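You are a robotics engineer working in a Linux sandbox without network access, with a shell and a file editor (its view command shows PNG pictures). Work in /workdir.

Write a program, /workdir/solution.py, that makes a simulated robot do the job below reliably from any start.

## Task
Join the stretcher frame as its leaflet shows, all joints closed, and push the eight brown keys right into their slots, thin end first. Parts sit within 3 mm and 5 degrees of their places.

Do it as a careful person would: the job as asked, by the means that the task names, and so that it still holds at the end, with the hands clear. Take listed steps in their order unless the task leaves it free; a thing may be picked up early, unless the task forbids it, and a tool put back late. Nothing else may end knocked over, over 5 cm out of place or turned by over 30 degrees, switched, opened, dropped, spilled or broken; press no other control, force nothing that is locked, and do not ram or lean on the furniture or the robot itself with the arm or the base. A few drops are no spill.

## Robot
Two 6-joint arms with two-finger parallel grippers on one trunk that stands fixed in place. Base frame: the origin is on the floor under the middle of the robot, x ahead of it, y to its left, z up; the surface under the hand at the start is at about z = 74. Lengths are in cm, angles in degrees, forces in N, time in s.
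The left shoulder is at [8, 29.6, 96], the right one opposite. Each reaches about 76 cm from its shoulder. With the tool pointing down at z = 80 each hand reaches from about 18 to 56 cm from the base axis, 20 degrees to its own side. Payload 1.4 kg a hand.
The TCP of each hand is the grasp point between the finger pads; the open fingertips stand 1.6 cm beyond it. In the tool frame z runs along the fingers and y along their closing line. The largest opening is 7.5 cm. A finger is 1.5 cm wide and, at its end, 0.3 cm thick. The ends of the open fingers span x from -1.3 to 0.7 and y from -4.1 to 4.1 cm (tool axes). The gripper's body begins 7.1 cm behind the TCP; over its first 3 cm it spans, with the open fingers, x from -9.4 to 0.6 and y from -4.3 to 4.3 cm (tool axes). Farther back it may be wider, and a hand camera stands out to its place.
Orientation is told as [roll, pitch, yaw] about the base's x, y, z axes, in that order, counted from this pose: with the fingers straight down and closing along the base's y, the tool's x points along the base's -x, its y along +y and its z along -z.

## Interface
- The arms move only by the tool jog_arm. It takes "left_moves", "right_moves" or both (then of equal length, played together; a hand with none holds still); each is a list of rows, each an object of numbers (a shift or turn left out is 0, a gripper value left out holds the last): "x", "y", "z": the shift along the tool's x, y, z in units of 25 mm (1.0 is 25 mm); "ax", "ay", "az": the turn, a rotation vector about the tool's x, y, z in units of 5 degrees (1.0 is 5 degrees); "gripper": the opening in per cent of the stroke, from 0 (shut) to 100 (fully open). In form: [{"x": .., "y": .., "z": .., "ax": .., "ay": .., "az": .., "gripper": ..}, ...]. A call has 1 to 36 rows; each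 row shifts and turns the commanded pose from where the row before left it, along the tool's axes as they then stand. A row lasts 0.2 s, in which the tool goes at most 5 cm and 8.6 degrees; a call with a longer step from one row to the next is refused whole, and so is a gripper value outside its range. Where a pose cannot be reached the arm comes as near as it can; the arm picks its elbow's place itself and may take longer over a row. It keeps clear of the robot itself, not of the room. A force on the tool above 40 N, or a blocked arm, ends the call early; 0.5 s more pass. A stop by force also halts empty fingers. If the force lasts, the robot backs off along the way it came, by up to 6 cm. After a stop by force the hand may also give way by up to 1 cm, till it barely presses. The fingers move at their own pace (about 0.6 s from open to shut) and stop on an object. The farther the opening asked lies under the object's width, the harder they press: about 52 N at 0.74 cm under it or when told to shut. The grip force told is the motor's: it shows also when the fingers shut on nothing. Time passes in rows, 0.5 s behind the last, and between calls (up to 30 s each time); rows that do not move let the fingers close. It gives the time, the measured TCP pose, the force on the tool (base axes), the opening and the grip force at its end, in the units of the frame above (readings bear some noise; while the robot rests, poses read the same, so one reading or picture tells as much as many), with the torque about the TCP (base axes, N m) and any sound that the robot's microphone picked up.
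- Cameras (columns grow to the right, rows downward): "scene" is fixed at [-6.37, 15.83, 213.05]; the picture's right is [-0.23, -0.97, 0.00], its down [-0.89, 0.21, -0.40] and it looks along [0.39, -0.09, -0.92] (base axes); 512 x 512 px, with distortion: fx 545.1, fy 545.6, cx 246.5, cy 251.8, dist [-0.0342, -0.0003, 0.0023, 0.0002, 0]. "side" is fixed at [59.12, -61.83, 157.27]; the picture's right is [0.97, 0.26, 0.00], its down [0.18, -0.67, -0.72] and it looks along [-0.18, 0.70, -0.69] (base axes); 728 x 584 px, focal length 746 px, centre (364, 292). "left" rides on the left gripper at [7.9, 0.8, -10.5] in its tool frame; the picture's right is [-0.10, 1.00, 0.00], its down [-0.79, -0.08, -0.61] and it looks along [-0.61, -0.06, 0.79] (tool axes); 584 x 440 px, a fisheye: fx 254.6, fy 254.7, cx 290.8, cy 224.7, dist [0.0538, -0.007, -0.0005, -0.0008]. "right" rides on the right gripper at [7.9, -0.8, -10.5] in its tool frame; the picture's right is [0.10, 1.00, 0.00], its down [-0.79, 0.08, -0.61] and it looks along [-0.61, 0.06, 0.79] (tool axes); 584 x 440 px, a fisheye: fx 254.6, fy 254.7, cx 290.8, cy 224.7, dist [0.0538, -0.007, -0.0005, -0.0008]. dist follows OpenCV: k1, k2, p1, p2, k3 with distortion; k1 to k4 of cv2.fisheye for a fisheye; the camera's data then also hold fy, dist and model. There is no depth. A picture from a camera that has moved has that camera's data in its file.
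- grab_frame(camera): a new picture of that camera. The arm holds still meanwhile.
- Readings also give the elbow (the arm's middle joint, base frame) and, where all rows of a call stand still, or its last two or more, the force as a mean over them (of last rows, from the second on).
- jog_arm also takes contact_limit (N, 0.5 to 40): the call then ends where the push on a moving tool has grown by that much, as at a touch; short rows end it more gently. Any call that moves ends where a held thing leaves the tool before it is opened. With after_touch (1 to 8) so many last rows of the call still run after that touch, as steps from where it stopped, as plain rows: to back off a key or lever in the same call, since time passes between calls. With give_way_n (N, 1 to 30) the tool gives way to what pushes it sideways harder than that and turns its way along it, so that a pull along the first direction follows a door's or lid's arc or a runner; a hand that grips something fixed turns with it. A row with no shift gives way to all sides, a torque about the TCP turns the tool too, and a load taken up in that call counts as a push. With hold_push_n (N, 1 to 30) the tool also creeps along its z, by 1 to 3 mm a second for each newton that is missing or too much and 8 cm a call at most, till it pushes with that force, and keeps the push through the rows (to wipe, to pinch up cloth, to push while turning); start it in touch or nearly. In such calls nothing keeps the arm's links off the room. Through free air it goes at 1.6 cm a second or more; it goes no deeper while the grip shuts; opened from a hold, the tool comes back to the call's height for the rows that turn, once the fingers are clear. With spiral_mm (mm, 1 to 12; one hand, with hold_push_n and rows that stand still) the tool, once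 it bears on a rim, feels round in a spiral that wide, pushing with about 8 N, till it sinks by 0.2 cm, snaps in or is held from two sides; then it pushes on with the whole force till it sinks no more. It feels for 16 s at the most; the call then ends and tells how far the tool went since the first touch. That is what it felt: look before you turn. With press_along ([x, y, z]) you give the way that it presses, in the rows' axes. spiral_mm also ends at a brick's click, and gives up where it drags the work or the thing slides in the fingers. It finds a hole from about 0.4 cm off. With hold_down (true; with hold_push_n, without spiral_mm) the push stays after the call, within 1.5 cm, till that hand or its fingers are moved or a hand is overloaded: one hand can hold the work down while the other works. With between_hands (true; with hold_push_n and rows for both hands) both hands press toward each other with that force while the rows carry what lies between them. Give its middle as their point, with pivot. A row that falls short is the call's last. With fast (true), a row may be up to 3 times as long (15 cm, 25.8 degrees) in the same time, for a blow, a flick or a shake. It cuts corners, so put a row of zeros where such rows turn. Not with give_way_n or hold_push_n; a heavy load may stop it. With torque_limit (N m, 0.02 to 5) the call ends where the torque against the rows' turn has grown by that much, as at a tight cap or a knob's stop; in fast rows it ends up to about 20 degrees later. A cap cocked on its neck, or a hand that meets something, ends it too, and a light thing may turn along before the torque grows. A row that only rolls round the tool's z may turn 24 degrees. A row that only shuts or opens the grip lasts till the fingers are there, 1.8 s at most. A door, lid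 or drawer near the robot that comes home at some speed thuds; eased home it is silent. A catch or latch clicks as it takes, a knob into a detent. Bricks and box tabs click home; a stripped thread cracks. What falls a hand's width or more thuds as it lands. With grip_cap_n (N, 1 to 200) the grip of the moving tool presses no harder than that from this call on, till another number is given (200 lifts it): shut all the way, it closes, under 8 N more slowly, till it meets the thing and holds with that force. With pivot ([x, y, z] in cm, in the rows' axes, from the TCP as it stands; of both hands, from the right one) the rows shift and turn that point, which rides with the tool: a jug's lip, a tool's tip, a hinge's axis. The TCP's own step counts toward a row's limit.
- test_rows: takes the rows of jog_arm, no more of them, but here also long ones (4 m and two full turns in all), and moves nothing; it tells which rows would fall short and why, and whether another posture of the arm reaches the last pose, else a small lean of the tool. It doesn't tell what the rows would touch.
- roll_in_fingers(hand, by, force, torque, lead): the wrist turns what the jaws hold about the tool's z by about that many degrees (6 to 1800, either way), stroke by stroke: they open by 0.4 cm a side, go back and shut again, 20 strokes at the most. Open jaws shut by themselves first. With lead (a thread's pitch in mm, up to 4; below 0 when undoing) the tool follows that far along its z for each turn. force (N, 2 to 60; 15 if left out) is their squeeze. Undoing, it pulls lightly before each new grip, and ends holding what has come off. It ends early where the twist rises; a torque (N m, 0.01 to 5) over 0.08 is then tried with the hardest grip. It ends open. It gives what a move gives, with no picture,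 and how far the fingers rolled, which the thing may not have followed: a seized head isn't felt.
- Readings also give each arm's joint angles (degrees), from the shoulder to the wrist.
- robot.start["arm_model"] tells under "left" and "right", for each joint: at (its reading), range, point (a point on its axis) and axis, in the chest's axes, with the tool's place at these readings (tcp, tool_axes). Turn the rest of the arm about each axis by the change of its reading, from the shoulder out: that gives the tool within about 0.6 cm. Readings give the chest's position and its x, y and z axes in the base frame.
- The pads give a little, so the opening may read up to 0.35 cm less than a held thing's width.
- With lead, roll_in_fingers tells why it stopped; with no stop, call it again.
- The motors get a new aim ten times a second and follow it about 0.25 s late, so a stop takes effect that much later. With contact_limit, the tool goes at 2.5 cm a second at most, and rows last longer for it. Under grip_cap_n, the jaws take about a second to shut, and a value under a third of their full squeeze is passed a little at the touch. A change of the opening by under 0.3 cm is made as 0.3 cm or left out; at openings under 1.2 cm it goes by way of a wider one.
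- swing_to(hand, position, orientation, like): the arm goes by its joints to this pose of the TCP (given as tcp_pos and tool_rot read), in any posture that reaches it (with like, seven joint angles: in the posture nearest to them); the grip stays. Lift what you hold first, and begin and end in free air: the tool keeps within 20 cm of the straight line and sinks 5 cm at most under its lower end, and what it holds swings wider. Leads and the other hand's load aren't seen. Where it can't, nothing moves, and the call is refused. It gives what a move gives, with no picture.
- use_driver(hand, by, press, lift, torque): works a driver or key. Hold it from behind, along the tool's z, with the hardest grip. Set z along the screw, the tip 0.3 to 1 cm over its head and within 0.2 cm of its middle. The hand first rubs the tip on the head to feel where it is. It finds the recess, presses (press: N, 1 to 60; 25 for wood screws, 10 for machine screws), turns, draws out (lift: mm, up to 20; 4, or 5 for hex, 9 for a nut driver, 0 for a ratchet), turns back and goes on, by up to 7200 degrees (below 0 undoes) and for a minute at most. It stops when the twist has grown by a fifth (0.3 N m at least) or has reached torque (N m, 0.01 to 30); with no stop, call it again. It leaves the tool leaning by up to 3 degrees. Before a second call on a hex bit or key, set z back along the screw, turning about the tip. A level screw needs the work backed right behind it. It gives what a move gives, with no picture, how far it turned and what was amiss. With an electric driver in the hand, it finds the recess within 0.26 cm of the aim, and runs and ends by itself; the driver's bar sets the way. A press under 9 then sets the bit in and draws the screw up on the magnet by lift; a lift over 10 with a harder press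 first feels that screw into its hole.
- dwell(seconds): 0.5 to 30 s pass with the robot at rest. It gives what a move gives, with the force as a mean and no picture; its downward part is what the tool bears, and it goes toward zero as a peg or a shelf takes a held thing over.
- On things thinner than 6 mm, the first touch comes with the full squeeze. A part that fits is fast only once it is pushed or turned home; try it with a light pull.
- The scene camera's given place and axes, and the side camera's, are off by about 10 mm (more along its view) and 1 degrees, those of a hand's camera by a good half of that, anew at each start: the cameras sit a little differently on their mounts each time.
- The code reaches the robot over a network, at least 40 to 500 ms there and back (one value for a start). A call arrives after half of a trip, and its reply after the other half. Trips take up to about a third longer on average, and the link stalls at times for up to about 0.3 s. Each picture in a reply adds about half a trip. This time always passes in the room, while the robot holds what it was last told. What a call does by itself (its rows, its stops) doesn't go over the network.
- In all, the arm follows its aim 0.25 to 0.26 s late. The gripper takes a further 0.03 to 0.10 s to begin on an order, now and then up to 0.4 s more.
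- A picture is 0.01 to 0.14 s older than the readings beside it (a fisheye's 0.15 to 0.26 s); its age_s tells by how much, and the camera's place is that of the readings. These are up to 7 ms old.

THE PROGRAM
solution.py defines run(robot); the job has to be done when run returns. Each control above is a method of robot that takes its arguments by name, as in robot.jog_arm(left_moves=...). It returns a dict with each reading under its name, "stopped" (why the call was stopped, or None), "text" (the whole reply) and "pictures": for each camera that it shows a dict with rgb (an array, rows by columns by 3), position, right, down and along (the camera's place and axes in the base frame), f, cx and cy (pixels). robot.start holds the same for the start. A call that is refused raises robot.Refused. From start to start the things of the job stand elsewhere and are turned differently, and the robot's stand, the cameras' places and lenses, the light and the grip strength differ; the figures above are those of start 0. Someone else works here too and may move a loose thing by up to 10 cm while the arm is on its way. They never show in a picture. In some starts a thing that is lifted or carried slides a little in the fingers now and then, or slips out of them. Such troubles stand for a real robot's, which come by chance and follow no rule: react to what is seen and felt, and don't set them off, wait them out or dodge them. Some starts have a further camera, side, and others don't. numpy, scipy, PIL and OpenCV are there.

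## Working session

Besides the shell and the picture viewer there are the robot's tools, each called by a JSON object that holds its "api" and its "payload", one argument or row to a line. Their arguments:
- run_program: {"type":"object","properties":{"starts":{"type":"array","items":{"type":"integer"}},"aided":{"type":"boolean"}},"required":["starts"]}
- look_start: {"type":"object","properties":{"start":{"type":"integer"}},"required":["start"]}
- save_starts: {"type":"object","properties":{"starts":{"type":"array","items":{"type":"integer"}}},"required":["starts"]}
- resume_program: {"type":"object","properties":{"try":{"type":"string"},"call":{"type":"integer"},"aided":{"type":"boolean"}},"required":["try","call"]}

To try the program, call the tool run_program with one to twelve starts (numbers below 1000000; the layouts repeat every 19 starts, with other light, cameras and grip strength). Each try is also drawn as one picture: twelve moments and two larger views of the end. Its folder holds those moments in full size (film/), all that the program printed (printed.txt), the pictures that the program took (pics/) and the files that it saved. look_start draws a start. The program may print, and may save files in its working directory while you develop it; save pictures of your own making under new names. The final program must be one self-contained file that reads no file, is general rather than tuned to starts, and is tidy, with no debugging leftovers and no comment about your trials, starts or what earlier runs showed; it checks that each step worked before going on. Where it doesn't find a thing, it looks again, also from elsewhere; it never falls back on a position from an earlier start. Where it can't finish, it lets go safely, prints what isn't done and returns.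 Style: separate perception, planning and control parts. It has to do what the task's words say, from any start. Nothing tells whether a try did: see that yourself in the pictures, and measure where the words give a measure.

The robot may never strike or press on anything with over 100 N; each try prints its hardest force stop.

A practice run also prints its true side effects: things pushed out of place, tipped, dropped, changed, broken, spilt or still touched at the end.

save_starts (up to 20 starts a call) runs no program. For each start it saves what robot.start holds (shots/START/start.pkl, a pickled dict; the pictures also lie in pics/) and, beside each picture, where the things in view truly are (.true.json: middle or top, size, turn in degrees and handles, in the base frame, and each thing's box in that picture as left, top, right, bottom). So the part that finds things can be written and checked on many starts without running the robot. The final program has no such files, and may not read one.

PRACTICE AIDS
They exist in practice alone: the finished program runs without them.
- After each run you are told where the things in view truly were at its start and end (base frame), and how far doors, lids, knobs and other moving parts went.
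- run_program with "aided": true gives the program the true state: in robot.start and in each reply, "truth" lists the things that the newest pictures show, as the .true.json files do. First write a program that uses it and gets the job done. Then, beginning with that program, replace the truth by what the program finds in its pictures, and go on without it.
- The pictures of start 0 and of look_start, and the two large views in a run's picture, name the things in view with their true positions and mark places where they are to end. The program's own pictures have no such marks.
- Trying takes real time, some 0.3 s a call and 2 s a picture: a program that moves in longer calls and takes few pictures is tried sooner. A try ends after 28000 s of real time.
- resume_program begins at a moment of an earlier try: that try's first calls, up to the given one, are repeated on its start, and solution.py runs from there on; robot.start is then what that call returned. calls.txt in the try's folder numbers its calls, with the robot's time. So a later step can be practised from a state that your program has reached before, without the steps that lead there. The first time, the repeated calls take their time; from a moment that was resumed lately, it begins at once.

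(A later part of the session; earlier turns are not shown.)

```bash
cd /workdir && cat src/65_frame.py src/70_arm.py src/80_job.py
```

```text
ENTERED = TENON_LENGTH - 0.3        # a joint that is open less than this has its tenon in its mortise
SEAM = 0.05                         # a joint that looks open by no more than this is shut

Misfit = namedtuple("Misfit", "aside gap turn")


class Frame:
    """How far the frame is joined, judged from the believed poses."""

    def __init__(self, world):
        self.world, self.keys = world, world.keys
        self.closing, self.stamped = sorted(world.longs, key=lambda bar: bar.stamp)
        *shorts, brace = sorted(world.pieces, key=lambda piece: piece.shape.kind is BRACE)
        self.homes = {}
        for bars, choices in ((shorts, itertools.permutations(SHORT_HOMES)), ([brace], zip(BRACE_HOMES))):
            self.homes.update(zip(bars, min(choices, key=lambda homes: sum(map(self.distance, bars, homes)))))
        self.pieces = list(self.homes)
        self.homes[self.closing] = CLOSING_HOME
        self.slots = slots_of([self.stamped, self.closing], sorted(shorts, key=lambda bar: self.homes[bar][0, 3]))

    def distance(self, bar, home):
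        step = difference(bar.pose, self.stamped.pose @ home)
        return np.sqrt(norm(step[:2]) + 0.15 * abs(step[5]))

    def place_of(self, bar, gap):
        """A bar's pose this far from home."""
        return level(self.stamped.pose, BAR_Z) @ shifted(self.homes[bar], (0, gap, 0))

    def misfit(self, bar):
        return Misfit(*difference(inverse(self.stamped.pose) @ bar.pose, self.homes[bar])[[0, 1, 5]])

    def lined_up(self, bar, most_gap):
        aside, gap, turn = self.misfit(bar)
        return abs(aside) < 1.5 and -0.6 < gap < most_gap and abs(turn) < 8

    def gap_at(self, piece):
        """How far the joints at a piece's two ends are open together."""
        _, gap, turn = self.misfit(self.closing)
        return gap + np.radians(turn) * self.homes[piece][0, 3]

    def entered(self, bar):
        """Whether the tenons of all joints that this bar closes are in their mortises."""
        if bar is not self.closing:
            return self.lined_up(bar, ENTERED)
        return self.lined_up(bar, 2 * ENTERED) and all(
            self.entered(piece) and self.gap_at(piece) - self.misfit(piece).gap < ENTERED for piece in self.pieces)

    def tenons(self, piece):
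        """How far a piece's tenons lie aside of their mortises: at the stamped bar and at the closing bar."""
        aside, _, turn = self.misfit(piece)
        swing = np.radians(turn) * (SHORT_HALF + TENON_LENGTH)
        return aside + swing, aside - swing

    def astray(self):
        """The piece, if any, whose free tenon the closing bar would miss."""
        far = {piece: self.tenons(piece)[1] for piece in self.pieces}
        worst = max(far, key=lambda piece: abs(far[piece] - np.median([0, *far.values()])))
        if max(far.values()) - min(far.values()) > 0.22 or abs(far[worst]) > 0.45:
            return worst
        return next((piece for piece in self.pieces if self.misfit(piece).gap > 0.7), None)

    def keep_solid(self):
        """Parts can't lie in each other: moves the believed pieces to between the long bars."""
        for piece in filter(self.entered, self.pieces):
            room = self.gap_at(piece) if self.entered(self.closing) else np.inf
            now = self.misfit(piece).gap
            if not piece.holder:
                self.world.shift([piece], (np.clip(now, 0, max(room, 0)) - now) * self.stamped.pose[:3, 1])

    def mouth(self, bar):
        """The pose from which a bar is slid in: just before the joints that it closes, and in line with them."""
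        if bar is not self.closing:
            return self.place_of(bar, TENON_LENGTH + 0.35)
        far = [self.tenons(piece)[1] for piece in self.pieces]
        gap = TENON_LENGTH + 0.35 + max(self.misfit(piece).gap for piece in self.pieces)
        return shifted(self.place_of(bar, gap), (min(far) + max(far)) / 2 * self.stamped.pose[:3, 0])

    def off_line(self, bar):
        """How far a bar's side of the joints that it closes is off their line."""
        if bar is not self.closing:
            return self.tenons(bar)[0]
        return (bar.pose - self.mouth(bar))[:3, 3] @ self.stamped.pose[:3, 0]

    def widest_gap(self):
        return max(map(self.gap_at, self.pieces))

    def racking(self):
        """How far the closing bar lies aside of its place, judged by how the pieces lean."""
        weights = [self.world.deviation(piece)[5] ** -2 for piece in self.pieces]
        return -np.radians(np.average([self.misfit(piece).turn for piece in self.pieces], weights=weights)) * FRAME_DEPTH

    def openness(self):
        """How far the joined frame is from being shut and square."""
        return np.hypot(max(self.widest_gap() - SEAM, 0), self.misfit(self.closing).aside)

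    def link_pieces(self):
        """The pieces follow the long bars: lays the believed ones between the mortises."""
        aside = self.misfit(self.closing).aside
        for piece in self.pieces:
            home = shifted(self.homes[piece], (aside / 2, np.clip(self.misfit(piece).gap, 0, max(self.gap_at(piece), 0)), 0))
            piece.pose = level(self.stamped.pose, BAR_Z) @ home @ flat(0, 0, 0, -np.degrees(aside / FRAME_DEPTH))
        self.world.carry()

    def key_in(self, slot):
        return next((key for key in self.keys if key.host is slot.bar and abs(slot.tip_of(key)[1]) < 2), None)

    def keyed(self, slot):
        """Whether a slot's key was felt to go home, and has not been seen to come out again."""
        key = self.key_in(slot)
        return key is not None and key.driven and slot.tip_of(key)[0] > KEY_HOME - 0.4

    def bars(self):
        """The bars that are in the frame."""
        return [self.stamped] + list(filter(self.entered, self.homes))


# ======================================================================================
# Control: one arm
# ======================================================================================

FULL_OPENING, FULL_FORCE = 7.5, 200.0
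LEAST_ELBOW = 33.0


class Arm:
    """Moves one tool to true poses; it keeps track of the pose that the motors are told to hold."""

    def __init__(self, robot, world, name):
        self.robot, self.world, self.name = robot, world, name
        self.model = world.hands[name]
        self.command = self.model.reading

    @property
    def tool(self):
        return self.model.tool

    @property
    def opening(self):
        return self.model.opening

    @property
    def lead(self):
        """How far the command lies from where the arm has got to."""
        return difference(self.command, self.model.reading)

    @property
    def load(self):
        return next((thing for thing in self.world.things if thing.holder is self.model), None)

    def send(self, rows, **options):
        """Plays rows; it is a setback if the arm stops early or falls short."""
        for first in range(0, len(rows), 36):
            try:
                reply = self.robot.jog_arm(**{self.name + "_moves": rows[first:first + 36]}, **options)
            except self.robot.Refused as refusal:
                self.command = self.model.reading
                raise Setback(f"a move was refused: {refusal}") from refusal
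            self.world.read(reply)
            short = [key for key in reply if "out of reach" in key and any("az" in row for row in rows)]
            stopped = reply["stopped"] or next(iter(short), None)
            if stopped:
                self.command = self.model.reading
                raise Setback(stopped)

    def play(self, commands, speed, turn, opening=None, **options):
        """Takes the command smoothly through a list of poses, at most speed cm and turn degrees a row."""
        knots = [self.command] + commands
        elbows = self.model.kinematics.solve(np.array(knots))[:, 2]
        if elbows[1:].min() < min(LEAST_ELBOW, elbows[0] - 0.5):
            raise Setback("the arm would be stretched")
        steps = [difference(b, a) for a, b in zip(knots, knots[1:])]
        marks = np.cumsum([0] + [max(norm(s[:3]) / speed, norm(s[3:]) / turn, 1e-6) for s in steps])
        count = int(np.ceil(marks[-1] + min(marks[-1], 3.0)))
        pace = np.minimum(np.minimum(np.arange(1, count + 1), np.arange(count, 0, -1)), 4.0)
        rows, last = [], self.command
        for mark in np.cumsum(pace) / pace.sum() * marks[-1]:
            k = min(np.searchsorted(marks, mark), len(steps)) - 1
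            now = nudged(knots[k], steps[k] * (mark - marks[k]) / (marks[k + 1] - marks[k]))
            local = inverse(last) @ now
            values = np.r_[local[:3, 3] / 2.5, rot_vector(local[:3, :3]) / 5.0]
            rows.append(dict(zip(("x", "y", "z", "ax", "ay", "az"), map(float, values))))
            last = now
        if opening is not None:
            rows[0]["gripper"], options["grip_cap_n"] = 100 * min(opening / FULL_OPENING, 1.0), FULL_FORCE
        self.command = commands[-1]
        self.send(rows, **options)

    def move(self, *tools, speed=3.0, turn=7.0, **options):
        """Goes through true tool poses in free air, on straight lines."""
        if norm(self.lead[:3]) > 0.6 or norm(self.lead[3:]) > 2.0:
            self.command = self.model.reading
        self.play([self.model.reading_for(tool) for tool in tools], speed, turn, **options)

    def nudge(self, step, speed=1.0, **options):
        """Shifts and turns the command by a step in the base frame."""
        self.play([nudged(self.command, np.r_[step, np.zeros(6 - len(step))])], speed, 3.0, **options)

    def steer(self, tool, speed=1.0, shift=0.06, turn=0.5, tries=3, **options):
        """Goes straight to a true pose close by, and works off what the joints' friction leaves.

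        The wrist sticks in small turns, which would shift the tool; so these are left out.
        """
        wanted = self.model.reading_for(tool)
        for share in [1.0] + [0.85] * (tries - 1):
            left = difference(wanted, self.model.reading)
            left[3:] *= norm(left[3:]) >= turn
            if norm(left[:3]) < shift and not left[3:].any():
                break
            self.nudge(share * left, speed, **options)

    def shove(self, step, onward=np.zeros(3)):
        """Shifts the tool over the bench against friction: the command goes ahead till the readings have followed.

        In the direction onward the tool may overshoot; it isn't drawn back.
        """
        end = self.model.reading[:3, 3] + step
        for _ in range(14):
            left = (end - self.model.reading[:3, 3]) * (1, 1, 0)
            left -= min(left @ onward, 0) * onward
            if norm(left) < 0.06 or norm(self.lead[:3]) > 4:
                break
            self.nudge(unit(left) * min(norm(left) + 0.04, 0.5), 0.25)

    def press_to(self, floor, depth):
        """Tells the tool to be under a height as read; the depth holds at 40 cm from the base, nearer the arm is stiffer."""
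        radius = norm(self.command[:2, 3] - self.model.kinematics.base[:2])
        self.nudge((floor - depth * min(radius / 40, 1) - self.command[2, 3]) * UP, 0.3)

    def relax(self):
        """Takes back most of the push with which the hand leans on something."""
        lead = self.lead[:3]
        if norm(lead) > 0.25:
            self.nudge(-lead * (1 - 0.15 / norm(lead)))

    def wiggle(self, step, swing, strokes):
        """Shifts the command slowly while it swings up and down, the last time to the side that swing names."""
        swings = [swing * (-1) ** k for k in reversed(range(strokes))] + [0.0]
        self.play([shifted(self.command, step * k / len(swings) + swing * UP) for k, swing in enumerate(swings, 1)], 0.17, 3.0)

    def grope(self, step, sweep, swing):
        """Shifts the command by a step; on the way it swings up and down, and sweeps once to either side."""
        strokes = np.arange(1, 14)
        ahead = np.interp(strokes, (0, 3, 13), (0, 0.55, 1))
        aside = np.interp(strokes, (3, 5, 9, 11), (0, 1, -1, 0))
        above = np.r_[(-1) ** strokes[:-1], 0]
        self.play([shifted(self.command, way) for way in np.c_[ahead, aside, above] @ (step, sweep, swing * UP)], 0.2, 3.0)

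    def grip(self, opening, force=FULL_FORCE):
        """Sets the opening; with opening 0 it squeezes with that force. Gives the opening reached."""
        row = {"gripper": 100 * min(opening / FULL_OPENING, 1.0)}
        self.send([row] + [{"x": 0.0}] * (5 if force < FULL_FORCE else 1), grip_cap_n=force)
        return self.opening


# ======================================================================================
# The job
# ======================================================================================

MOST_STEPS = 160
SURE_FACING = 1.5
SEARCH_AREAS = lattice((38, 58), (-25, -5, 15, 35, 50), [TABLE_Z])


class Job:
    """Does, step by step, the first thing on the leaflet that is not yet seen to be done."""

    def __init__(self, robot):
        self.eyes = Eyes(robot)
        self.world, self.planner = self.eyes.world, Planner(self.eyes)
        self.skills = Skills(robot, self.planner)
        self.tries = Counter()
        self.tip_sides = {}         # to which side each bar that has rolled over is to be tipped
        self.frame = None           # known once the stamped bar lies at the site
        self.checked = False        # nothing was touched since the last look over the whole frame
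        self.keying = False         # the frame was seen to be closed, so the keys are next

    def may_try(self, limit, *what):
        self.tries[what] += 1
        return self.tries[what] <= limit

    def run(self):
        try:
            for _ in range(MOST_STEPS):
                try:
                    self.skills.recover(self.frame)
                    steps = (self.find_parts, self.get_acquainted, self.right_bars, self.join, self.key_up, self.close_up)
                    if not any(step() for step in steps):
                        break
                except Setback as setback:
                    self.note(setback)
        except GiveUp as reason:
            print("Stopped:", reason)
        self.finish()

    def note(self, setback):
        self.planner.shunned += self.skills.aimed
        if not self.may_try(40, "setback"):
            raise GiveUp(setback)

    def find_parts(self):
        for thing in self.world.all:
            if thing.lost and self.may_try(24, "find", thing):
                self.look_for(thing, self.tries["find", thing])
                for other in self.world.things:
                    del self.tries["find", other]
                return True
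            if thing.lost and thing.shape is not KEY:
                raise GiveUp("a part can't be found")
        return False

    def look_for(self, thing, turn):
        """Looks for a lost part: by turns where it last was, from the fixed camera, and all over the bench."""
        if turn % 4 == 2 or self.eyes.terrain is None:
            return self.skills.survey()
        last = thing.pose if thing.pose is not None else self.world.rack.pose
        if turn in (1, 3, 5, 9, 13) and last is not None:
            centre = level(last, TABLE_Z)[:3, 3]
        else:
            self.tries["area"] += 1
            centre = SEARCH_AREAS[7 * self.tries["area"] % len(SEARCH_AREAS)]
        view = self.skills.view(centre + lattice((-8, 0, 8), (-8, 0, 8), [0]), height=88.0)
        if thing.lost and thing.shape is KEY and thing.pose is not None and turn > 1:
            self.topple(thing, self.eyes.stray(view, centre))

    def topple(self, key, stray):
        """Makes a key that leans or stands on its edge lie flat, so that it can be found and taken."""
        if stray is not None and self.may_try(6, "topple", key):
            key.pose, self.checked = stray, False
            self.tries["find", key] = 2
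            self.skills.rake(self.frame, *self.planner.rake_for(stray))

    def get_acquainted(self):
        """Looks closely at the parts with both hands, which also shows the arms' errors; then chooses the site."""
        world, eyes = self.world, self.eyes
        if self.planner.site is not None:
            return False
        for name, things in (("right", world.keys), ("left", world.longs + world.pieces)):
            if self.may_try(3, "first looks", name):
                points = np.array([thing.pose[:3, 3] for thing in things if not thing.lost] or [world.rack.pose[:3, 3]])
                self.skills.view(points, names=[name], height=92.0 - 2 * self.tries["first looks", name])
                return True
        for thing in world.longs + world.pieces:
            known = eyes.stamp_known() if thing.shape is LONG else eyes.brace_known()
            if not known and self.may_try(2, "kind", thing):
                self.skills.view(apply(thing.pose, footprint(thing.shape) * (1, 1, -1)))
                return True
            if self.see_holes(thing, "first"):
                return True
        self.skills.survey()
        self.planner.choose_site()
        return True

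    def see_holes(self, bar, occasion):
        """Looks at the face in which a bar's holes are believed to be, unless they were seen."""
        if bar.shape is BRACE or bar.facing >= SURE_FACING or not self.may_try(3, "holes", bar, occasion):
            return False
        holes = bar.shape.holes[np.abs(bar.shape.holes[:, 0]) < CORNER_AT - 1]
        self.skills.view(apply(bar.pose, holes), bar.pose[:3, 1], height=84.0)
        return True

    def right_bars(self):
        """Tips a bar that has rolled onto its side back, to the side from which it came."""
        for bar in self.world.longs + self.world.pieces:
            if bar.shape is bar.shape.kind:
                self.tip_sides.pop(bar, None)
            elif not self.may_try(16, "tip", bar):
                raise GiveUp("a bar lies on its side")
            elif bar not in self.tip_sides:
                view = self.skills.view(apply(bar.pose, footprint(bar.shape) * (0.7, 1, -1)))
                self.tip_sides[bar] = 1 if holes_on_top(view, bar) else -1
                return True
            else:
                side = self.tip_sides[bar]
                way, zones = self.planner.tipping_for(bar, side)
                for blocker in self.planner.lying_in(zones, bar):
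                    return self.bring(blocker, clear=zones)
                return self.bring(bar, [way], finish=functools.partial(self.skills.tip_over, side=side))
        return False

    def join(self):
        """The stamped bar, the short bars, the brace and the other long bar, in this order."""
        world, planner, frame = self.world, self.planner, Frame(self.world)
        stamped, closing = frame.stamped, frame.closing
        frame.keep_solid()
        if self.keying and self.frame and not (self.checked or frame.entered(closing)):
            return self.look_over()
        off = difference(stamped.pose, planner.site)
        begun = any(map(frame.entered, frame.pieces)) and self.frame
        placed = begun or (norm(off[:2]) < (2.0 if self.frame else 0.4) and abs(off[5]) < (6 if self.frame else 1.5))
        self.frame, world.joined = (frame, frame.bars()) if placed else (None, [])
        world.joined += [key for key in frame.keys if key.host]
        if not begun and closing in planner.lying_in(planner.lanes() + zones_at(LONG, planner.site)):
            return self.bring(closing, [[planner.waiting_place()]])
        if not placed:
            return self.bring(stamped, [[planner.site]])
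        if not frame.entered(closing):
            if self.see_holes(stamped, "laid"):
                return True
            for piece in frame.pieces:
                if not frame.lined_up(piece, STAGING_GAP + 1.0):
                    return self.bring(piece, [[frame.place_of(piece, STAGING_GAP)]])
                if not frame.entered(piece):
                    return self.see_holes(piece, "laid") or self.slide(piece)
            if not self.checked:
                return self.look_over()
            piece = frame.astray()
            if piece and self.may_try(3, "straighten", piece, self.tries["slide", closing]):
                return self.slide(piece)
            if not frame.lined_up(closing, planner.wait - FRAME_DEPTH + 4):
                gaps = (planner.wait - FRAME_DEPTH, STAGING_GAP + 0.5)
                return self.bring(closing, [[frame.place_of(closing, gap)] for gap in gaps])
            return self.see_holes(closing, "laid") or self.slide(closing)
        if not self.keying:
            self.keying = not self.close_up()
            return True
        amiss = frame.openness() > 0.8 or abs(planner.drift(frame)) > 3
        return amiss and self.may_try(16, "press again") and self.press()

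    def look_over(self):
        """Looks over the frame, one end after the other."""
        self.skills.jolt(self.frame)
        for side in (1, -1):
            self.skills.view(apply(self.frame.stamped.pose, lattice(side * np.array([13.2, 18.4]), (1.6, 15.2), [1])))
        self.checked = True
        return True

    def close_up(self):
        """Presses the frame shut if a joint is seen to be open."""
        if not self.checked:
            return self.look_over()
        allowed = 0.15 + 0.02 * self.tries["press", self.keying]
        return self.frame.openness() > allowed and self.may_try(5, "press", self.keying) and self.press()

    def press(self):
        self.checked = False
        bar, grasp, farther = self.planner.press_for(self.frame)
        if grasp.blockers:
            return self.bring(grasp.blockers[0], clear=zones_at(LONG, bar.pose, 1.0))
        self.skills.press(self.frame, bar, grasp, farther)
        return True

    def slide(self, bar):
        frame = self.frame
        if not self.may_try(20, "slide", bar):
            raise GiveUp("a joint does not close")
        self.checked = False
        way = np.array([frame.place_of(bar, gap) for gap in np.linspace(0, frame.misfit(bar).gap, 4)])
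        ends = [Zone(where, bar.shape.core[:2] + 0.2) for where in way]
        grasp = self.planner.hold_for([bar.pose, way[0]], holds_for(bar.shape)[0], bar)
        blockers = grasp.blockers + self.planner.lying_in(ends, bar, *frame.pieces, frame.closing)
        if blockers:
            return self.bring(blockers[0], clear=zones_at(bar.shape, way[0]) + zones_at(bar.shape, bar.pose, 1.0))
        self.skills.slide(frame, bar, grasp)
        return True

    def key_up(self):
        """The keys of the long bars, then those of the short bars."""
        frame, planner = self.frame, self.planner
        for number, slot in enumerate(frame.slots):
            key = frame.key_in(slot)
            spare = [key for key in frame.keys if not key.lost and not key.host]
            if frame.keyed(slot) or not (key or spare) or not self.may_try(10, "slot", number):
                continue
            self.checked = False
            if key and slot.tip_of(key)[0] > KEY_HELD:
                grasp = planner.hold_for([slot.key_at(KEY_HOME)], squeezes_for(slot.corner), slot.bar, *frame.keys)
                if not self.skills.squeeze(frame, slot, key, grasp):
                    self.doubt_key(slot, key)
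            elif key:
                grasp = planner.hold_for([key.pose, slot.key_at(KEY_ENTRY, True)], holds_for(KEY)[0], *frame.keys)
                self.skills.enter(self.skills.take(key, grasp.name, grasp.hold), frame, slot)
            else:
                key = min(spare, key=lambda k: norm(k.pose[:2, 3] - slot.key_at(0)[:2, 3]) + 20 * k.pose[2, 3]
                          + 30 * self.tries["take", k])
                self.bring(key, [[slot.key_at(KEY_READY, True), slot.key_at(KEY_ENTRY, True)]],
                           finish=lambda arm, _: self.skills.enter(arm, frame, slot))
            return True
        return False

    def doubt_key(self, slot, key):
        """The jaws have missed a key that was left in its slot: it is looked for there once, then elsewhere."""
        if self.may_try(1, "missed", key, slot.bar, slot.at):
            self.skills.view(key.pose[None, :3, 3], unit(UP + slot.bar.pose[:3, 1]))
        else:
            self.world.lose(key)

    def bring(self, thing, goals=(), clear=(), finish=None):
        """One step toward getting a part to a goal or, without goals, out of the zones to keep clear.

        At the goal it is laid down, unless finish tells what to do there.
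        """
        planner, skills = self.planner, self.skills
        if len(clear) > 12:
            raise GiveUp("the parts block each other")
        if len(goals) and not finish:
            zones = zones_at(thing.shape, goals[0][0])
            for blocker in planner.lying_in(zones, thing):
                return self.bring(blocker, clear=zones)
        route = Route(planner, thing, goals, clear)
        if not np.isfinite(route.onward).any():
            raise Setback("no hand reaches the place for a part")
        most_skew = max(23 - 7 * self.tries["take", thing], 8)
        plan = route.grasp(most_skew)
        if not plan and thing.shape is KEY:
            self.tries["take", thing] += 1
            if self.tries["take", thing] % 2:
                skills.view(thing.pose[None, :3, 3])
            else:
                skills.drag(thing, *planner.drag_for(thing))
            return True
        plan = plan or planner.pull_for(thing, most_skew)
        if plan.blockers:
            around = [Zone(thing.pose, thing.shape.half[:2] + (2, 5))]
            return self.bring(plan.blockers[0], clear=[*clear, *around])
        if isinstance(plan, Pull):
            skills.pull(thing, plan)
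            return True
        self.tries["take", thing] += 1
        arm = skills.take(thing, plan.name, plan.hold)
        skills.lift(arm)
        del self.tries["take", thing]
        where, path, is_goal = route.destination(plan.name, thing.shape is not KEY or not plan.hold.skew)
        skills.carry(arm, path)
        (finish if is_goal and finish else skills.lay)(arm, where)
        return True

    def finish(self):
        """Leaves the hands empty and clear, and tells what is not done."""
        for _ in range(3):
            try:
                self.skills.recover(self.frame)
                self.skills.park(*HANDS)
                break
            except Setback:
                continue
        frame = self.frame
        if not frame or not all(map(frame.entered, frame.homes)):
            print("Not done: the frame is not joined, and the keys are not in.")
            return
        missing = sum(not frame.keyed(slot) for slot in frame.slots)
        if frame.openness() > 0.3:
            print("Not done: a joint is not closed.")
        if missing:
            print(f"Not done: {missing} of the keys are not right in.")


def run(robot):
    Job(robot).run()
```

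```bash
cd /workdir && sed -n 1,290p src/75_skills.py
```

```text
# ======================================================================================
# Control: looking, taking, laying down, sliding and keying
# ======================================================================================

PARKED = {"left": pose((18, 52, 97), TOOL_DOWN), "right": pose((18, -52, 97), TOOL_DOWN)}
LIGHT_GRIP, KEY_GRIP, FIRM_GRIP = 3.0, 12.0, 25.0
TOUCH = 18.0            # a rise in force that friction alone doesn't give
LOWEST_TIP = TABLE_Z + 0.15
HOVER, PRELOAD = 0.3, 0.35      # how high a bar is lined up, and how far under the bench it is then told to be


def backed_off(tool, height):
    """The tool drawn back along its fingers till their tips are at this height."""
    lowest = hand_at(tool, 4.0)[:, 2].min()
    return tool @ pose((0, 0, -max(height - lowest, 0) / max(-tool[2, 2], 0.5)))


def top_of(thing):
    return thing.pose[2, 3] + thing.shape.half[2]


class Skills:
    """The single acts of the job. Each checks its outcome and raises a Setback if that is wrong."""

    def __init__(self, robot, planner):
        self.planner, self.eyes, self.world = planner, planner.eyes, planner.world
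        self.arms = {name: Arm(robot, self.world, name) for name in HANDS}
        self.aimed = []     # the hand and the pose that it was last sent to

    def park(self, *names):
        """Takes hands to the robot's sides, out of the way and out of the fixed camera's view."""
        for arm in map(self.arms.get, names):
            if norm(arm.tool[:3, 3] - PARKED[arm.name][:3, 3]) < 6:
                continue
            if self.eyes.terrain is None:
                arm.move(PARKED[arm.name])
            else:
                arm.move(*self.planner.space().travel(arm.model, PARKED[arm.name], arm.opening))

    def reach(self, name, tool, opening):
        """Brings an empty hand to a pose."""
        self.park(*(other for other in HANDS if other != name))
        arm = self.arms[name]
        self.aimed = [(arm.model, tool)]
        arm.move(*self.planner.space().travel(arm.model, tool, opening), opening=opening)
        return arm

    def survey(self):
        self.park(*HANDS)
        self.eyes.survey()

    def view(self, points, normal=UP, names=HANDS, height=86.0):
        """Looks at points of a face with a hand's camera."""
        name, tool = self.planner.viewpoint(points, normal, names, height)
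        self.reach(name, tool, FULL_OPENING)
        return self.eyes.look(name)

    def hover(self, name, opening, thing, over, tolerance):
        """Brings a hand to the pose that over() gives for the thing, and corrects it by what the camera shows."""
        planned = thing.pose
        arm = self.reach(name, shifted(over(), 1.5 * UP), opening)
        for again in (False, True, True):
            self.eyes.look(name)
            moved = difference(thing.pose, planned)
            if thing.lost or norm(moved[:3]) > 1.2 or norm(moved[3:]) > 10:
                raise Setback("the part has moved")
            off = norm(difference(over(), arm.tool)[:2])
            arm.steer(over(), shift=0.1, turn=0.5)
            if off < (2 if again else 1) * tolerance:
                break
        return arm

    @staticmethod
    def descend(arm, tool, tolerance):
        for _ in range(2):
            arm.steer(tool, speed=0.8, shift=tolerance, turn=0.6, contact_limit=TOUCH)
            miss = difference(tool, arm.tool)[:3]
            if norm(miss) < 0.4:
                break
            if arm.lead[:3] @ unit(miss) > 0.8:
                raise Setback("the fingers are blocked")

    def take(self, thing, name, hold):
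        """Closes a hand on a part."""
        is_key = thing.shape is KEY
        height = top_of(thing) + 0.6
        if thing in self.world.joined and is_key:
            height = BAR_TOP + 0.3
        arm = self.hover(name, hold.opening, thing, lambda: backed_off(thing.pose @ hold.tool, height),
                         0.0 if is_key else 0.3)
        tool = thing.pose @ hold.tool
        self.descend(arm, shifted(tool, max(LOWEST_TIP - hand_at(tool, hold.opening)[:, 2].min(), 0) * UP),
                     0.07 if is_key else 0.15)
        arm.grip(0, KEY_GRIP if is_key else FULL_FORCE)
        self.world.attach(thing, arm.model)
        self.world.seat(thing, (0.05, 0.05, 0.04, 1, 1, 3) if is_key else (0.04, 0.05, 0.08, 1, 0.5, 0.5))
        if not is_key and (thing.tumbled or not hold.skew):
            self.feel_side(arm)
        self.check_grip(arm)
        return arm

    @staticmethod
    def feel_side(arm):
        """A bar is higher than wide, so the opening tells whether it lies on its side."""
        bar = arm.load
        for shape in (bar.shape.kind, ROLLED[bar.shape.kind]):
            if -0.13 < arm.opening - 2 * shape.core[1] < 0.06:
                bar.tumbled = False
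                if shape is not bar.shape:
                    bar.shape = shape
                    raise Setback("the bar lies on another face")

    @staticmethod
    def grips(arm):
        return -0.5 < arm.opening - 2 * arm.load.shape.core[1] < 0.6

    def check_grip(self, arm):
        if not self.grips(arm):
            raise Setback("the part is not between the fingers")

    def look_at_load(self, arm, doubt=0.08):
        """Sees how the part lies in the fingers; it may have slid."""
        self.check_grip(arm)
        thing = arm.load
        self.world.loosen([thing], doubt * np.array([1, 0.25, 1, 5, 20, 5]), arm.tool)
        if thing not in self.eyes.look(arm.name).seen and thing.shape is not KEY:
            self.set_down(arm, shifted(arm.tool, self.drop_of(thing) * UP), 0.8)
            raise Setback("the part has slid in the fingers")

    def drop_of(self, thing):
        """How far a part in the hand must rise to rest on what is under it."""
        return min(self.planner.space(thing).rise(apply(thing.pose, footprint(thing.shape)), 0.0), 0.0)

    @staticmethod
    def rise_of(arm):
        """How far a key in the hand must rise to clear the bars; a bar stays low."""
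        return max(BAR_TOP + 1 - arm.load.pose[2, 3], 0) if arm.load.shape is KEY else 0.0

    def lift(self, arm):
        tool = shifted(arm.tool, (1.5 if arm.load.shape is KEY else 0.9) * UP)
        arm.move(in_reach(arm.model, tool), speed=0.8)
        self.look_at_load(arm)

    def carry(self, arm, path):
        self.aimed = [(arm.model, path[-1])]
        arm.move(*path, speed=2.5, turn=6.0)
        self.look_at_load(arm)

    def lay(self, arm, where):
        """Lowers the part in the hand to a pose on the bench and lets go."""
        thing = arm.load
        tool = where @ inverse(thing.grip)
        tool = shifted(tool, max(LOWEST_TIP - hand_at(tool, arm.opening)[:, 2].min(), 0.04) * UP)
        arm.steer(shifted(tool, max(thing.pose[2, 3] - where[2, 3], 0.5) * UP), shift=0.1, turn=0.4, tries=2)
        self.set_down(arm, tool, 0.15)

    def set_down(self, arm, tool, doubt):
        """Lowers the hand to a pose, or till the part in it stands, and lets go."""
        thing = arm.load
        try:
            arm.steer(tool, speed=0.8, shift=0.12, turn=0.6, tries=2, contact_limit=TOUCH)
        except Setback:
            doubt = 0.8
        self.let_go(arm)
        self.world.loosen([thing], doubt * np.array([1, 1, 1.5, 13, 13, 20 if thing.shape is KEY else 5]))
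        self.world.rest([thing], rest_height(thing.shape))
        self.withdraw(arm, top_of(thing))

    def let_go(self, arm, gap=1.3):
        arm.grip(arm.opening + gap)
        self.world.detach(arm.load)

    def withdraw(self, arm, top):
        """Draws the fingers back from a part, and sees how it lies."""
        arm.move(backed_off(arm.tool, top + 1.5), speed=1.5)
        self.eyes.look(arm.name)

    def pull(self, bar, plan):
        """Lays the shut fingers over a bar's far edge and draws it nearer."""
        arm = self.hover(plan.name, 0.0, bar, lambda: shifted(bar.pose @ plan.hold.tool, 1.3 * UP), 0.2)
        way = -np.sign(plan.hold.skew) * bar.pose[:3, 1]
        arm.nudge(-1.3 * UP, 0.5)
        self.world.put(bar, plan.result, (1, 1, 0.003, 0.02, 0.02, 6))
        bar.tumbled = True
        arm.nudge(0.5 * way - 1.3 * UP, 0.4)
        arm.nudge(plan.length * way, 0.6)
        arm.nudge(5 * UP)
        self.eyes.look(arm.name)

    def drag(self, key, grasp, step):
        """Sets the shut fingertips on a key and drags it over the bench."""
        arm = self.hover(grasp.name, 0.0, key, lambda: backed_off(key.pose @ grasp.hold.tool, BAR_TOP + 0.3), 0.0)
        self.descend(arm, key.pose @ grasp.hold.tool, 0.1)
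        arm.press_to(arm.model.reading[2, 3], PRELOAD)
        self.world.put(key, shifted(key.pose, step), (0.7, 0.7, 0.003, 0.02, 0.02, 12))
        arm.shove(step)
        arm.relax()
        self.withdraw(arm, BAR_TOP)

    def rake(self, frame, grasp, way):
        """Sweeps the shut fingertips low over the bench; the next sweep will go another way."""
        start, *_, end = way @ grasp.hold.tool
        arm = self.reach(grasp.name, backed_off(start, BAR_TOP + 1.5), 0.0)
        self.planner.shunned.append((arm.model, start))
        self.descend(arm, start, 0.15)
        arm.nudge((end - start)[:3, 3], 0.5)
        if frame:
            self.jolt(frame)
        self.withdraw(arm, BAR_TOP)

    def tip_over(self, arm, where, side):
        """Tips the bar in the hand, which lies on its side, over its edge and lets it fall upright."""
        bar = arm.load
        shape, to_tool = bar.shape, inverse(bar.grip)
        tools = [where @ tipped(shape, side, angle) @ to_tool for angle in np.linspace(0, TIPPING, 6)]
        arm.move(*shifted(tools, LOW_LIFT * UP), speed=1.5, turn=5.0)
        with contextlib.suppress(Setback):
            arm.steer(tools[-1], speed=0.5, shift=0.12, turn=1.0, contact_limit=TOUCH)
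        self.let_go(arm, 0.5)
        bar.shape, bar.tumbled, bar.facing = shape.kind, True, min(bar.facing, 1.0)
        self.world.put(bar, level(where @ tipped(shape, side, 90), BAR_Z), (1, 1, 0.003, 0.02, 0.02, 4))
        arm.move(arm.tool @ pose((0, 0, -4)), speed=0.6)
        arm.move(in_reach(arm.model, shifted(arm.tool, 5 * UP)), speed=1.5)
        self.eyes.look(arm.name)

    def jolt(self, frame):
        """Something has touched the frame: it may have moved as a whole, and each bar by itself."""
        bars = [bar for bar in frame.bars() if not bar.holder]
        self.world.loosen(bars, (0.15, 0.15, 0, 0, 0, 0.4))
        for bar in bars:
            self.world.loosen([bar], (0.1, 0.1, 0, 0, 0, 0.4))

    def slide(self, frame, bar, grasp):
        """Slides a bar that lies before its joints home along the bench."""
        arm = self.take(bar, grasp.name, grasp.hold)
        floor = arm.model.reading[2, 3]
        self.eyes.look(arm.name)
        if frame.entered(bar):
            arm.press_to(floor, PRELOAD)
            self.ease(arm, frame)
        else:
            self.thread(arm, frame, floor)
        for gap in (0.5, 0.0, 0.0):
            before = frame.misfit(bar).gap
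            if before > gap + 0.25:
                self.glide(arm, frame, gap)
                if frame.misfit(bar).gap > max(before - 0.15, 0.7):
                    break
        arm.relax()
        if bar is frame.closing:
            self.square_up(arm, frame)
        else:
            self.straighten(arm, frame)
        self.leave_bar(arm)

    def thread(self, arm, frame, floor):
        """Gets the tenons into the mortises; where one misses, it draws the bar in the hand back and tries anew."""
        bar = arm.load
        for _ in range(2 if bar is frame.closing else 4):
            self.line_up(arm, frame, floor)
            self.ease(arm, frame)
            self.glide(arm, frame, ENTERED - 0.6)
            if not frame.entered(bar) and frame.misfit(bar).gap < ENTERED:
                self.glide(arm, frame, 0.7)
            if frame.entered(bar):
                return
            slack = max(arm.opening - 2 * bar.shape.core[1], 0)
            arm.relax()
            arm.shove((max(TENON_LENGTH + 0.2 - frame.misfit(bar).gap, 0.2) + slack) * frame.stamped.pose[:3, 1])
            arm.relax()
            arm.grip(0)
            self.world.seat(bar, (0.04, 0.02, 0.08, 0.3, 0.5, 0.3))
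            self.jolt(frame)
            self.world.loosen(frame.pieces, (0.1, 0.3, 0, 0, 0, 1), frame.stamped.pose)
            self.look_at_load(arm)
        raise Setback("a tenon does not go in")

    def press(self, frame, bar, grasp, farther):
        """Presses the joined frame shut by one of its long bars, and pushes it so much farther."""
        arm = self.take(bar, grasp.name, grasp.hold)
        self.square_up(arm, frame, farther)
        self.leave_bar(arm)

    def square_up(self, arm, frame, farther=0.0):
        """Pushes the long bar in the hand against the rest, and shifts it along itself till the frame is square."""
        bar = arm.load
        others = [other for other in frame.bars() if other is not bar]
        arm.grip(0, LIGHT_GRIP)
        self.world.seat(bar, (0.04, 0.02, 0.08, 0.3, 0.5, 0.3))
        self.settle(arm)
```

```bash
cd /workdir && sed -n 291,560p src/75_skills.py
```

```text
        push = max(frame.widest_gap(), 0) + 0.1 + farther
        for _ in range(5 + int(farther)):
            arm.shove(bar.pose[:3, :3] @ (frame.racking(), min(push, 1.0), 0), bar.pose[:3, 1])
            self.settle(arm)
            self.world.shift(others, max(-frame.misfit(frame.closing).gap, 0) * bar.pose[:3, 1])
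            frame.link_pieces()
            self.world.loosen(others, (0.15, 0.2, 0, 0, 0, 0.6), bar.pose)
            for piece in frame.pieces:
                self.world.loosen([piece], (0.05, 0.1, 0, 0, 0, 1.0), piece.pose)
            self.jolt(frame)
            self.eyes.look(arm.name)
            push = max(push - 1.0, 0.05)
            if any(other.lost for other in others):
                raise Setback("the frame has moved")
            if abs(frame.racking()) < 0.08 and push < 0.1:
                break
        arm.relax()

    def leave_bar(self, arm):
        bar = arm.load
        self.let_go(arm)
        self.world.loosen([bar], (0.05, 0.05, 0.1, 1, 1, 0.3))
        self.world.rest([bar], BAR_Z)
        self.withdraw(arm, BAR_TOP)

    def line_up(self, arm, frame, floor):
        """Sets the bar in the hand down right before its joints. floor is the height read while it lies on the bench."""
        bar, bias = arm.load, 0.0
        for _ in range(3):
            for _ in range(3):
                where = shifted(frame.mouth(bar), HOVER * UP - bias * frame.stamped.pose[:3, 0])
                arm.steer(where @ inverse(bar.grip), speed=0.6, turn=0.4)
                self.look_at_load(arm, 0.02)
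                if abs(frame.off_line(bar) + bias) < 0.08:
                    break
            aimed = frame.off_line(bar)
            arm.press_to(floor, PRELOAD / (2 if bar is frame.closing else 1))
            self.settle(arm)
            if abs(frame.off_line(bar)) < 0.12:
                break
            bias = np.clip(frame.off_line(bar) - aimed, -0.2, 0.2)
            arm.nudge((PRELOAD + HOVER) * UP)

    def ease(self, arm, frame):
        """Loosens the grip, so that the bar lies flat on the bench whatever the wrist does.

        A piece is then kept pressed down lightly; the closing bar is left free, to be pushed by one finger.
        """
        bar = arm.load
        if bar is frame.closing:
            self.let_go(arm, 0.4)
            self.world.rest([bar], BAR_Z)
            way, slack = -frame.stamped.pose[:3, 1], arm.opening / 2 - bar.shape.half[1]
            arm.nudge((slack + 0.1) * way + HOVER * UP, 0.2)
            self.world.shift([bar], max((arm.tool - bar.pose)[:3, 3] @ way - slack, 0) * way)
            self.world.attach(bar, arm.model)
            self.world.loosen([bar], (0.02, 0.05, 0, 0, 0, 0.3), arm.tool)
        else:
            arm.grip(0, LIGHT_GRIP)
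            self.settle(arm)

    def settle(self, arm):
        self.world.loosen([arm.load], (0.015, 0.02, 0.1, 1, 2, 0.3), arm.tool)
        self.world.rest([arm.load], BAR_Z)

    def step_to(self, arm, where):
        """The level step of the tool that takes the bar in it to a pose."""
        return difference(where @ inverse(level(arm.load.pose, BAR_Z)) @ arm.tool, arm.tool)

    def glide(self, arm, frame, gap):
        """Moves the bar in the hand over the bench till it is this far from home, and sees where it has got to."""
        bar, stamped = arm.load, frame.stamped
        way, across = -unit(stamped.pose[:3, 1] * (1, 1, 0)), unit(stamped.pose[:3, 0] * (1, 1, 0))
        for _ in range(10):
            step, misfit = self.step_to(arm, frame.place_of(bar, gap)), frame.misfit(bar)
            ahead = misfit.gap - gap
            if ahead < 0.06:
                break
            stride = 0.25 if misfit.gap > TENON_LENGTH - 0.1 else 0.6
            guided = bar is frame.closing and misfit.gap < TENON_LENGTH - 0.7
            aside = 0 if guided else -0.5 * np.clip(frame.off_line(bar), -0.3, 0.3) * min(ahead / 0.25, 1)
            turn = 0 if bar is frame.closing else 0.4 * step[5]
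            arm.nudge(np.r_[min(ahead + 0.05, stride) * way + aside * across, 0, 0, turn], 0.25)
            self.settle(arm)
        pushed = [other for other in frame.bars() if other is not bar] if bar is frame.closing else [stamped]
        beyond = max(-frame.misfit(bar).gap, 0)
        frame.keep_solid()
        self.world.shift(pushed, beyond * way)
        self.world.loosen(pushed, (0.05, 0.3, 0, 0, 0, 0.8), stamped.pose)
        self.jolt(frame)
        self.eyes.look(arm.name)
        frame.keep_solid()
        if stamped.lost:
            raise Setback("the frame has moved")

    def straighten(self, arm, frame):
        """Swings a piece that is home about its joint till it stands square."""
        piece = arm.load
        for _ in range(3):
            near, far = frame.tenons(piece)
            if abs(far) < 0.07:
                break
            joint = frame.place_of(piece, 0)[:3, 3] - (SHORT_HALF + 1) * frame.stamped.pose[:3, 1]
            swing = pose(joint) @ flat(0, 0, 0, np.degrees(far / (2 * SHORT_HALF + 3.2))) @ pose(-joint)
            arm.nudge(self.step_to(arm, swing @ level(piece.pose, BAR_Z)), 0.3)
            self.settle(arm)

    def aim(self, arm, slot, offset):
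        """Brings the tip of the key in the hand to just before its slot; gives the step that is still to be made.

        The joints stick, so the height that counts is the mean of those after a swing up and a swing down.
        """
        key = arm.load

        def miss():
            return apply(slot.key_at(-0.3), (KEY_HALF, *offset)) - apply(key.pose, (KEY_HALF, 0, 0))

        step = miss()
        for _ in range(3):
            arm.wiggle(step, 0.25, 2)
            first = miss()[2]
            arm.wiggle(np.zeros(3), -0.25, 1)
            self.eyes.look(arm.name)
            step = np.r_[miss()[:2], (first + miss()[2]) / 2]
            if norm(step) < 0.2:
                break
        return step

    def gauge(self, arm, frame, slot):
        """Sees where the key in the hand has got to after it has pushed on a slot's bar."""
        self.jolt(frame)
        self.world.loosen([slot.bar], (0, 0.2, 0, 0, 0, 0.6), slot.bar.pose)
        self.world.loosen([arm.load], (0.05, 0.02, 0.05, 0.5, 2, 0.5), arm.tool)
        self.eyes.look(arm.name)
        self.check_grip(arm)

    def enter(self, arm, frame, slot):
        """Puts the key in the hand part way into its slot, and leaves it there."""
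        key = arm.load
        if slot.tip_of(key)[0] < 0:
            ready = slot.key_at(KEY_READY, True)
            arm.steer(shifted(ready, (key.pose[2, 3] - ready[2, 3]) * UP) @ inverse(key.grip), shift=0.15, turn=1, tries=2)
            self.descend(arm, ready @ inverse(key.grip), 0.15)
        for aside, above in ((0, 0.05), (-0.1, -0.2), (0.1, 0.3)):
            if slot.tip_of(key)[0] <= KEY_CAUGHT:
                self.seek(arm, frame, slot, (aside * (slot.corner or 1) - 0.04 * slot.corner, above))
            if slot.tip_of(key)[0] > KEY_CAUGHT:
                self.follow_slot(arm, frame, slot)
            if slot.holds(key) or not self.draw_out(arm, frame, slot):
                self.leave_key(arm, slot)
                return self.withdraw(arm, BAR_TOP)
            if frame.openness() > 1.2:
                break
        raise Setback("a key does not go in")

    def seek(self, arm, frame, slot, offset):
        """Feels for a slot's mouth with the tip of the key in the hand; a firm grip keeps the key from yielding."""
        key = arm.load
        arm.grip(0, FIRM_GRIP)
        self.look_at_load(arm)
        if norm(apply(inverse(key.grip), FINGERTIPS) - KEY_PINCH) > 0.55 or slot.tilt_of(key) > 4.5:
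            raise Setback("the key has shifted in the fingers")
        arm.nudge(self.aim(arm, slot, offset), 0.2)
        way, aside = slot.key_at(0)[:3, :2].T
        arm.grope(way, 0.4 * aside, 0.42)
        self.gauge(arm, frame, slot)

    def follow_slot(self, arm, frame, slot):
        """Works a key that has found its slot on, for as long as it gains; a light grip lets it follow the slot."""
        key, before = arm.load, 0.0
        arm.grip(0, LIGHT_GRIP)
        depth, _, above = slot.tip_of(key)
        while before + KEY_CAUGHT < depth < KEY_ENTRY - 0.3:
            lower = above - 0.07 - np.clip(above - 0.07, -0.15, 0.15)
            arm.wiggle((KEY_ENTRY + 0.15 - depth) * slot.key_at(0, True)[:3, 0] - lower * UP, 0.18, 5)
            self.gauge(arm, frame, slot)
            before, (depth, _, above) = depth, slot.tip_of(key)

    def draw_out(self, arm, frame, slot):
        """Works the key in the hand back till its tip is clear of the slot; tells whether it has come out."""
        key, before = arm.load, np.inf
        depth = slot.tip_of(key)[0]
        while slot.meets(key) and depth < before - 0.3:
            arm.relax()
            arm.wiggle(-(depth + 1.1) * slot.key_at(0, True)[:3, 0], 0.15 * (depth > KEY_CAUGHT), 3)
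            self.gauge(arm, frame, slot)
            before, depth = depth, slot.tip_of(key)[0]
        return not slot.meets(key) or depth < KEY_STUCK

    def leave_key(self, arm, slot):
        """Lets go of a key that sticks in its slot."""
        key = arm.load
        arm.relax()
        self.let_go(arm, 0.6)
        where = inverse(slot.bar.pose) @ key.pose
        self.world.tie(key, slot.bar, slot.bar.pose @ level(where, 0), (0.1, 0.1, 0.05, 1, 2, 2))

    def squeeze(self, frame, slot, key, grasp):
        """Closes the jaws across a key and its bar, which pushes the key home; tells whether they met the key."""
        spare = (KEY_HOME - slot.tip_of(key)[0]) / 2

        def tool(back):
            return slot.key_at(KEY_HOME) @ pose((-back, 0, 0)) @ grasp.hold.tool

        arm = self.hover(grasp.name, FULL_OPENING, slot.bar, lambda: backed_off(tool(spare), BAR_TOP + 0.5), 0.15)
        self.descend(arm, tool(spare), 0.1)
        arm.steer(tool(0), speed=0.4, tries=1)
        arm.grip(0, 2 * LIGHT_GRIP)
        span = arm.grip(0, FIRM_GRIP)
        arm.grip(span + 1.0)
        self.jolt(frame)
        met = span > KEY_SPAN - 0.5
        if met:
            depth = min(KEY_HOME + KEY_SPAN - span * abs(grasp.hold.tool[0, 1]), KEY_HOME)
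            self.world.tie(key, slot.bar, slot.key_at(depth), (0.06, 0.06, 0.03, 1, 1, 2))
            key.driven = depth > KEY_HOME - 0.15
        else:
            self.world.unsettle(key)
        self.withdraw(arm, BAR_TOP)
        return met

    def recover(self, frame):
        """After a setback: puts down whatever a hand still holds, and raises the hands."""
        for arm in self.arms.values():
            thing = arm.load
            if thing and not self.grips(arm):
                self.world.lose(thing)
                arm.grip(max(arm.opening, 2 * thing.shape.half[1]) + 0.8)
            elif thing:
                self.put_down(arm, frame)
            if hand_at(arm.tool, arm.opening)[:, 2].min() < BAR_TOP + 1:
                if frame:
                    self.jolt(frame)
                try:
                    self.withdraw(arm, BAR_TOP)
                except Setback:
                    arm.move(in_reach(arm.model, shifted(arm.tool, 5 * UP)), speed=1.5)

    def put_down(self, arm, frame):
        thing = arm.load
        for slot in frame.slots if frame and thing.shape is KEY else ():
            if slot.holds(thing) or not self.draw_out(arm, frame, slot):
                return self.leave_key(arm, slot)
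        if thing.pose[2, 3] > rest_height(thing.shape) + 0.35:
            try:
                arm.move(in_reach(arm.model, shifted(arm.tool, (0.5 + self.rise_of(arm)) * UP)), speed=1.5)
                where, path, _ = Route(self.planner, thing).destination(arm.name, False)
                self.carry(arm, path)
                return self.lay(arm, where)
            except Setback:
                if not arm.load or not self.grips(arm):
                    raise
                return self.set_down(arm, shifted(arm.tool, self.drop_of(thing) * UP), 0.3)
        arm.relax()
        self.let_go(arm, 0.8)
        self.world.loosen([thing], (0.3, 0.3, 0.3, 3, 3, 3))
        self.world.rest([thing], rest_height(thing.shape))
```

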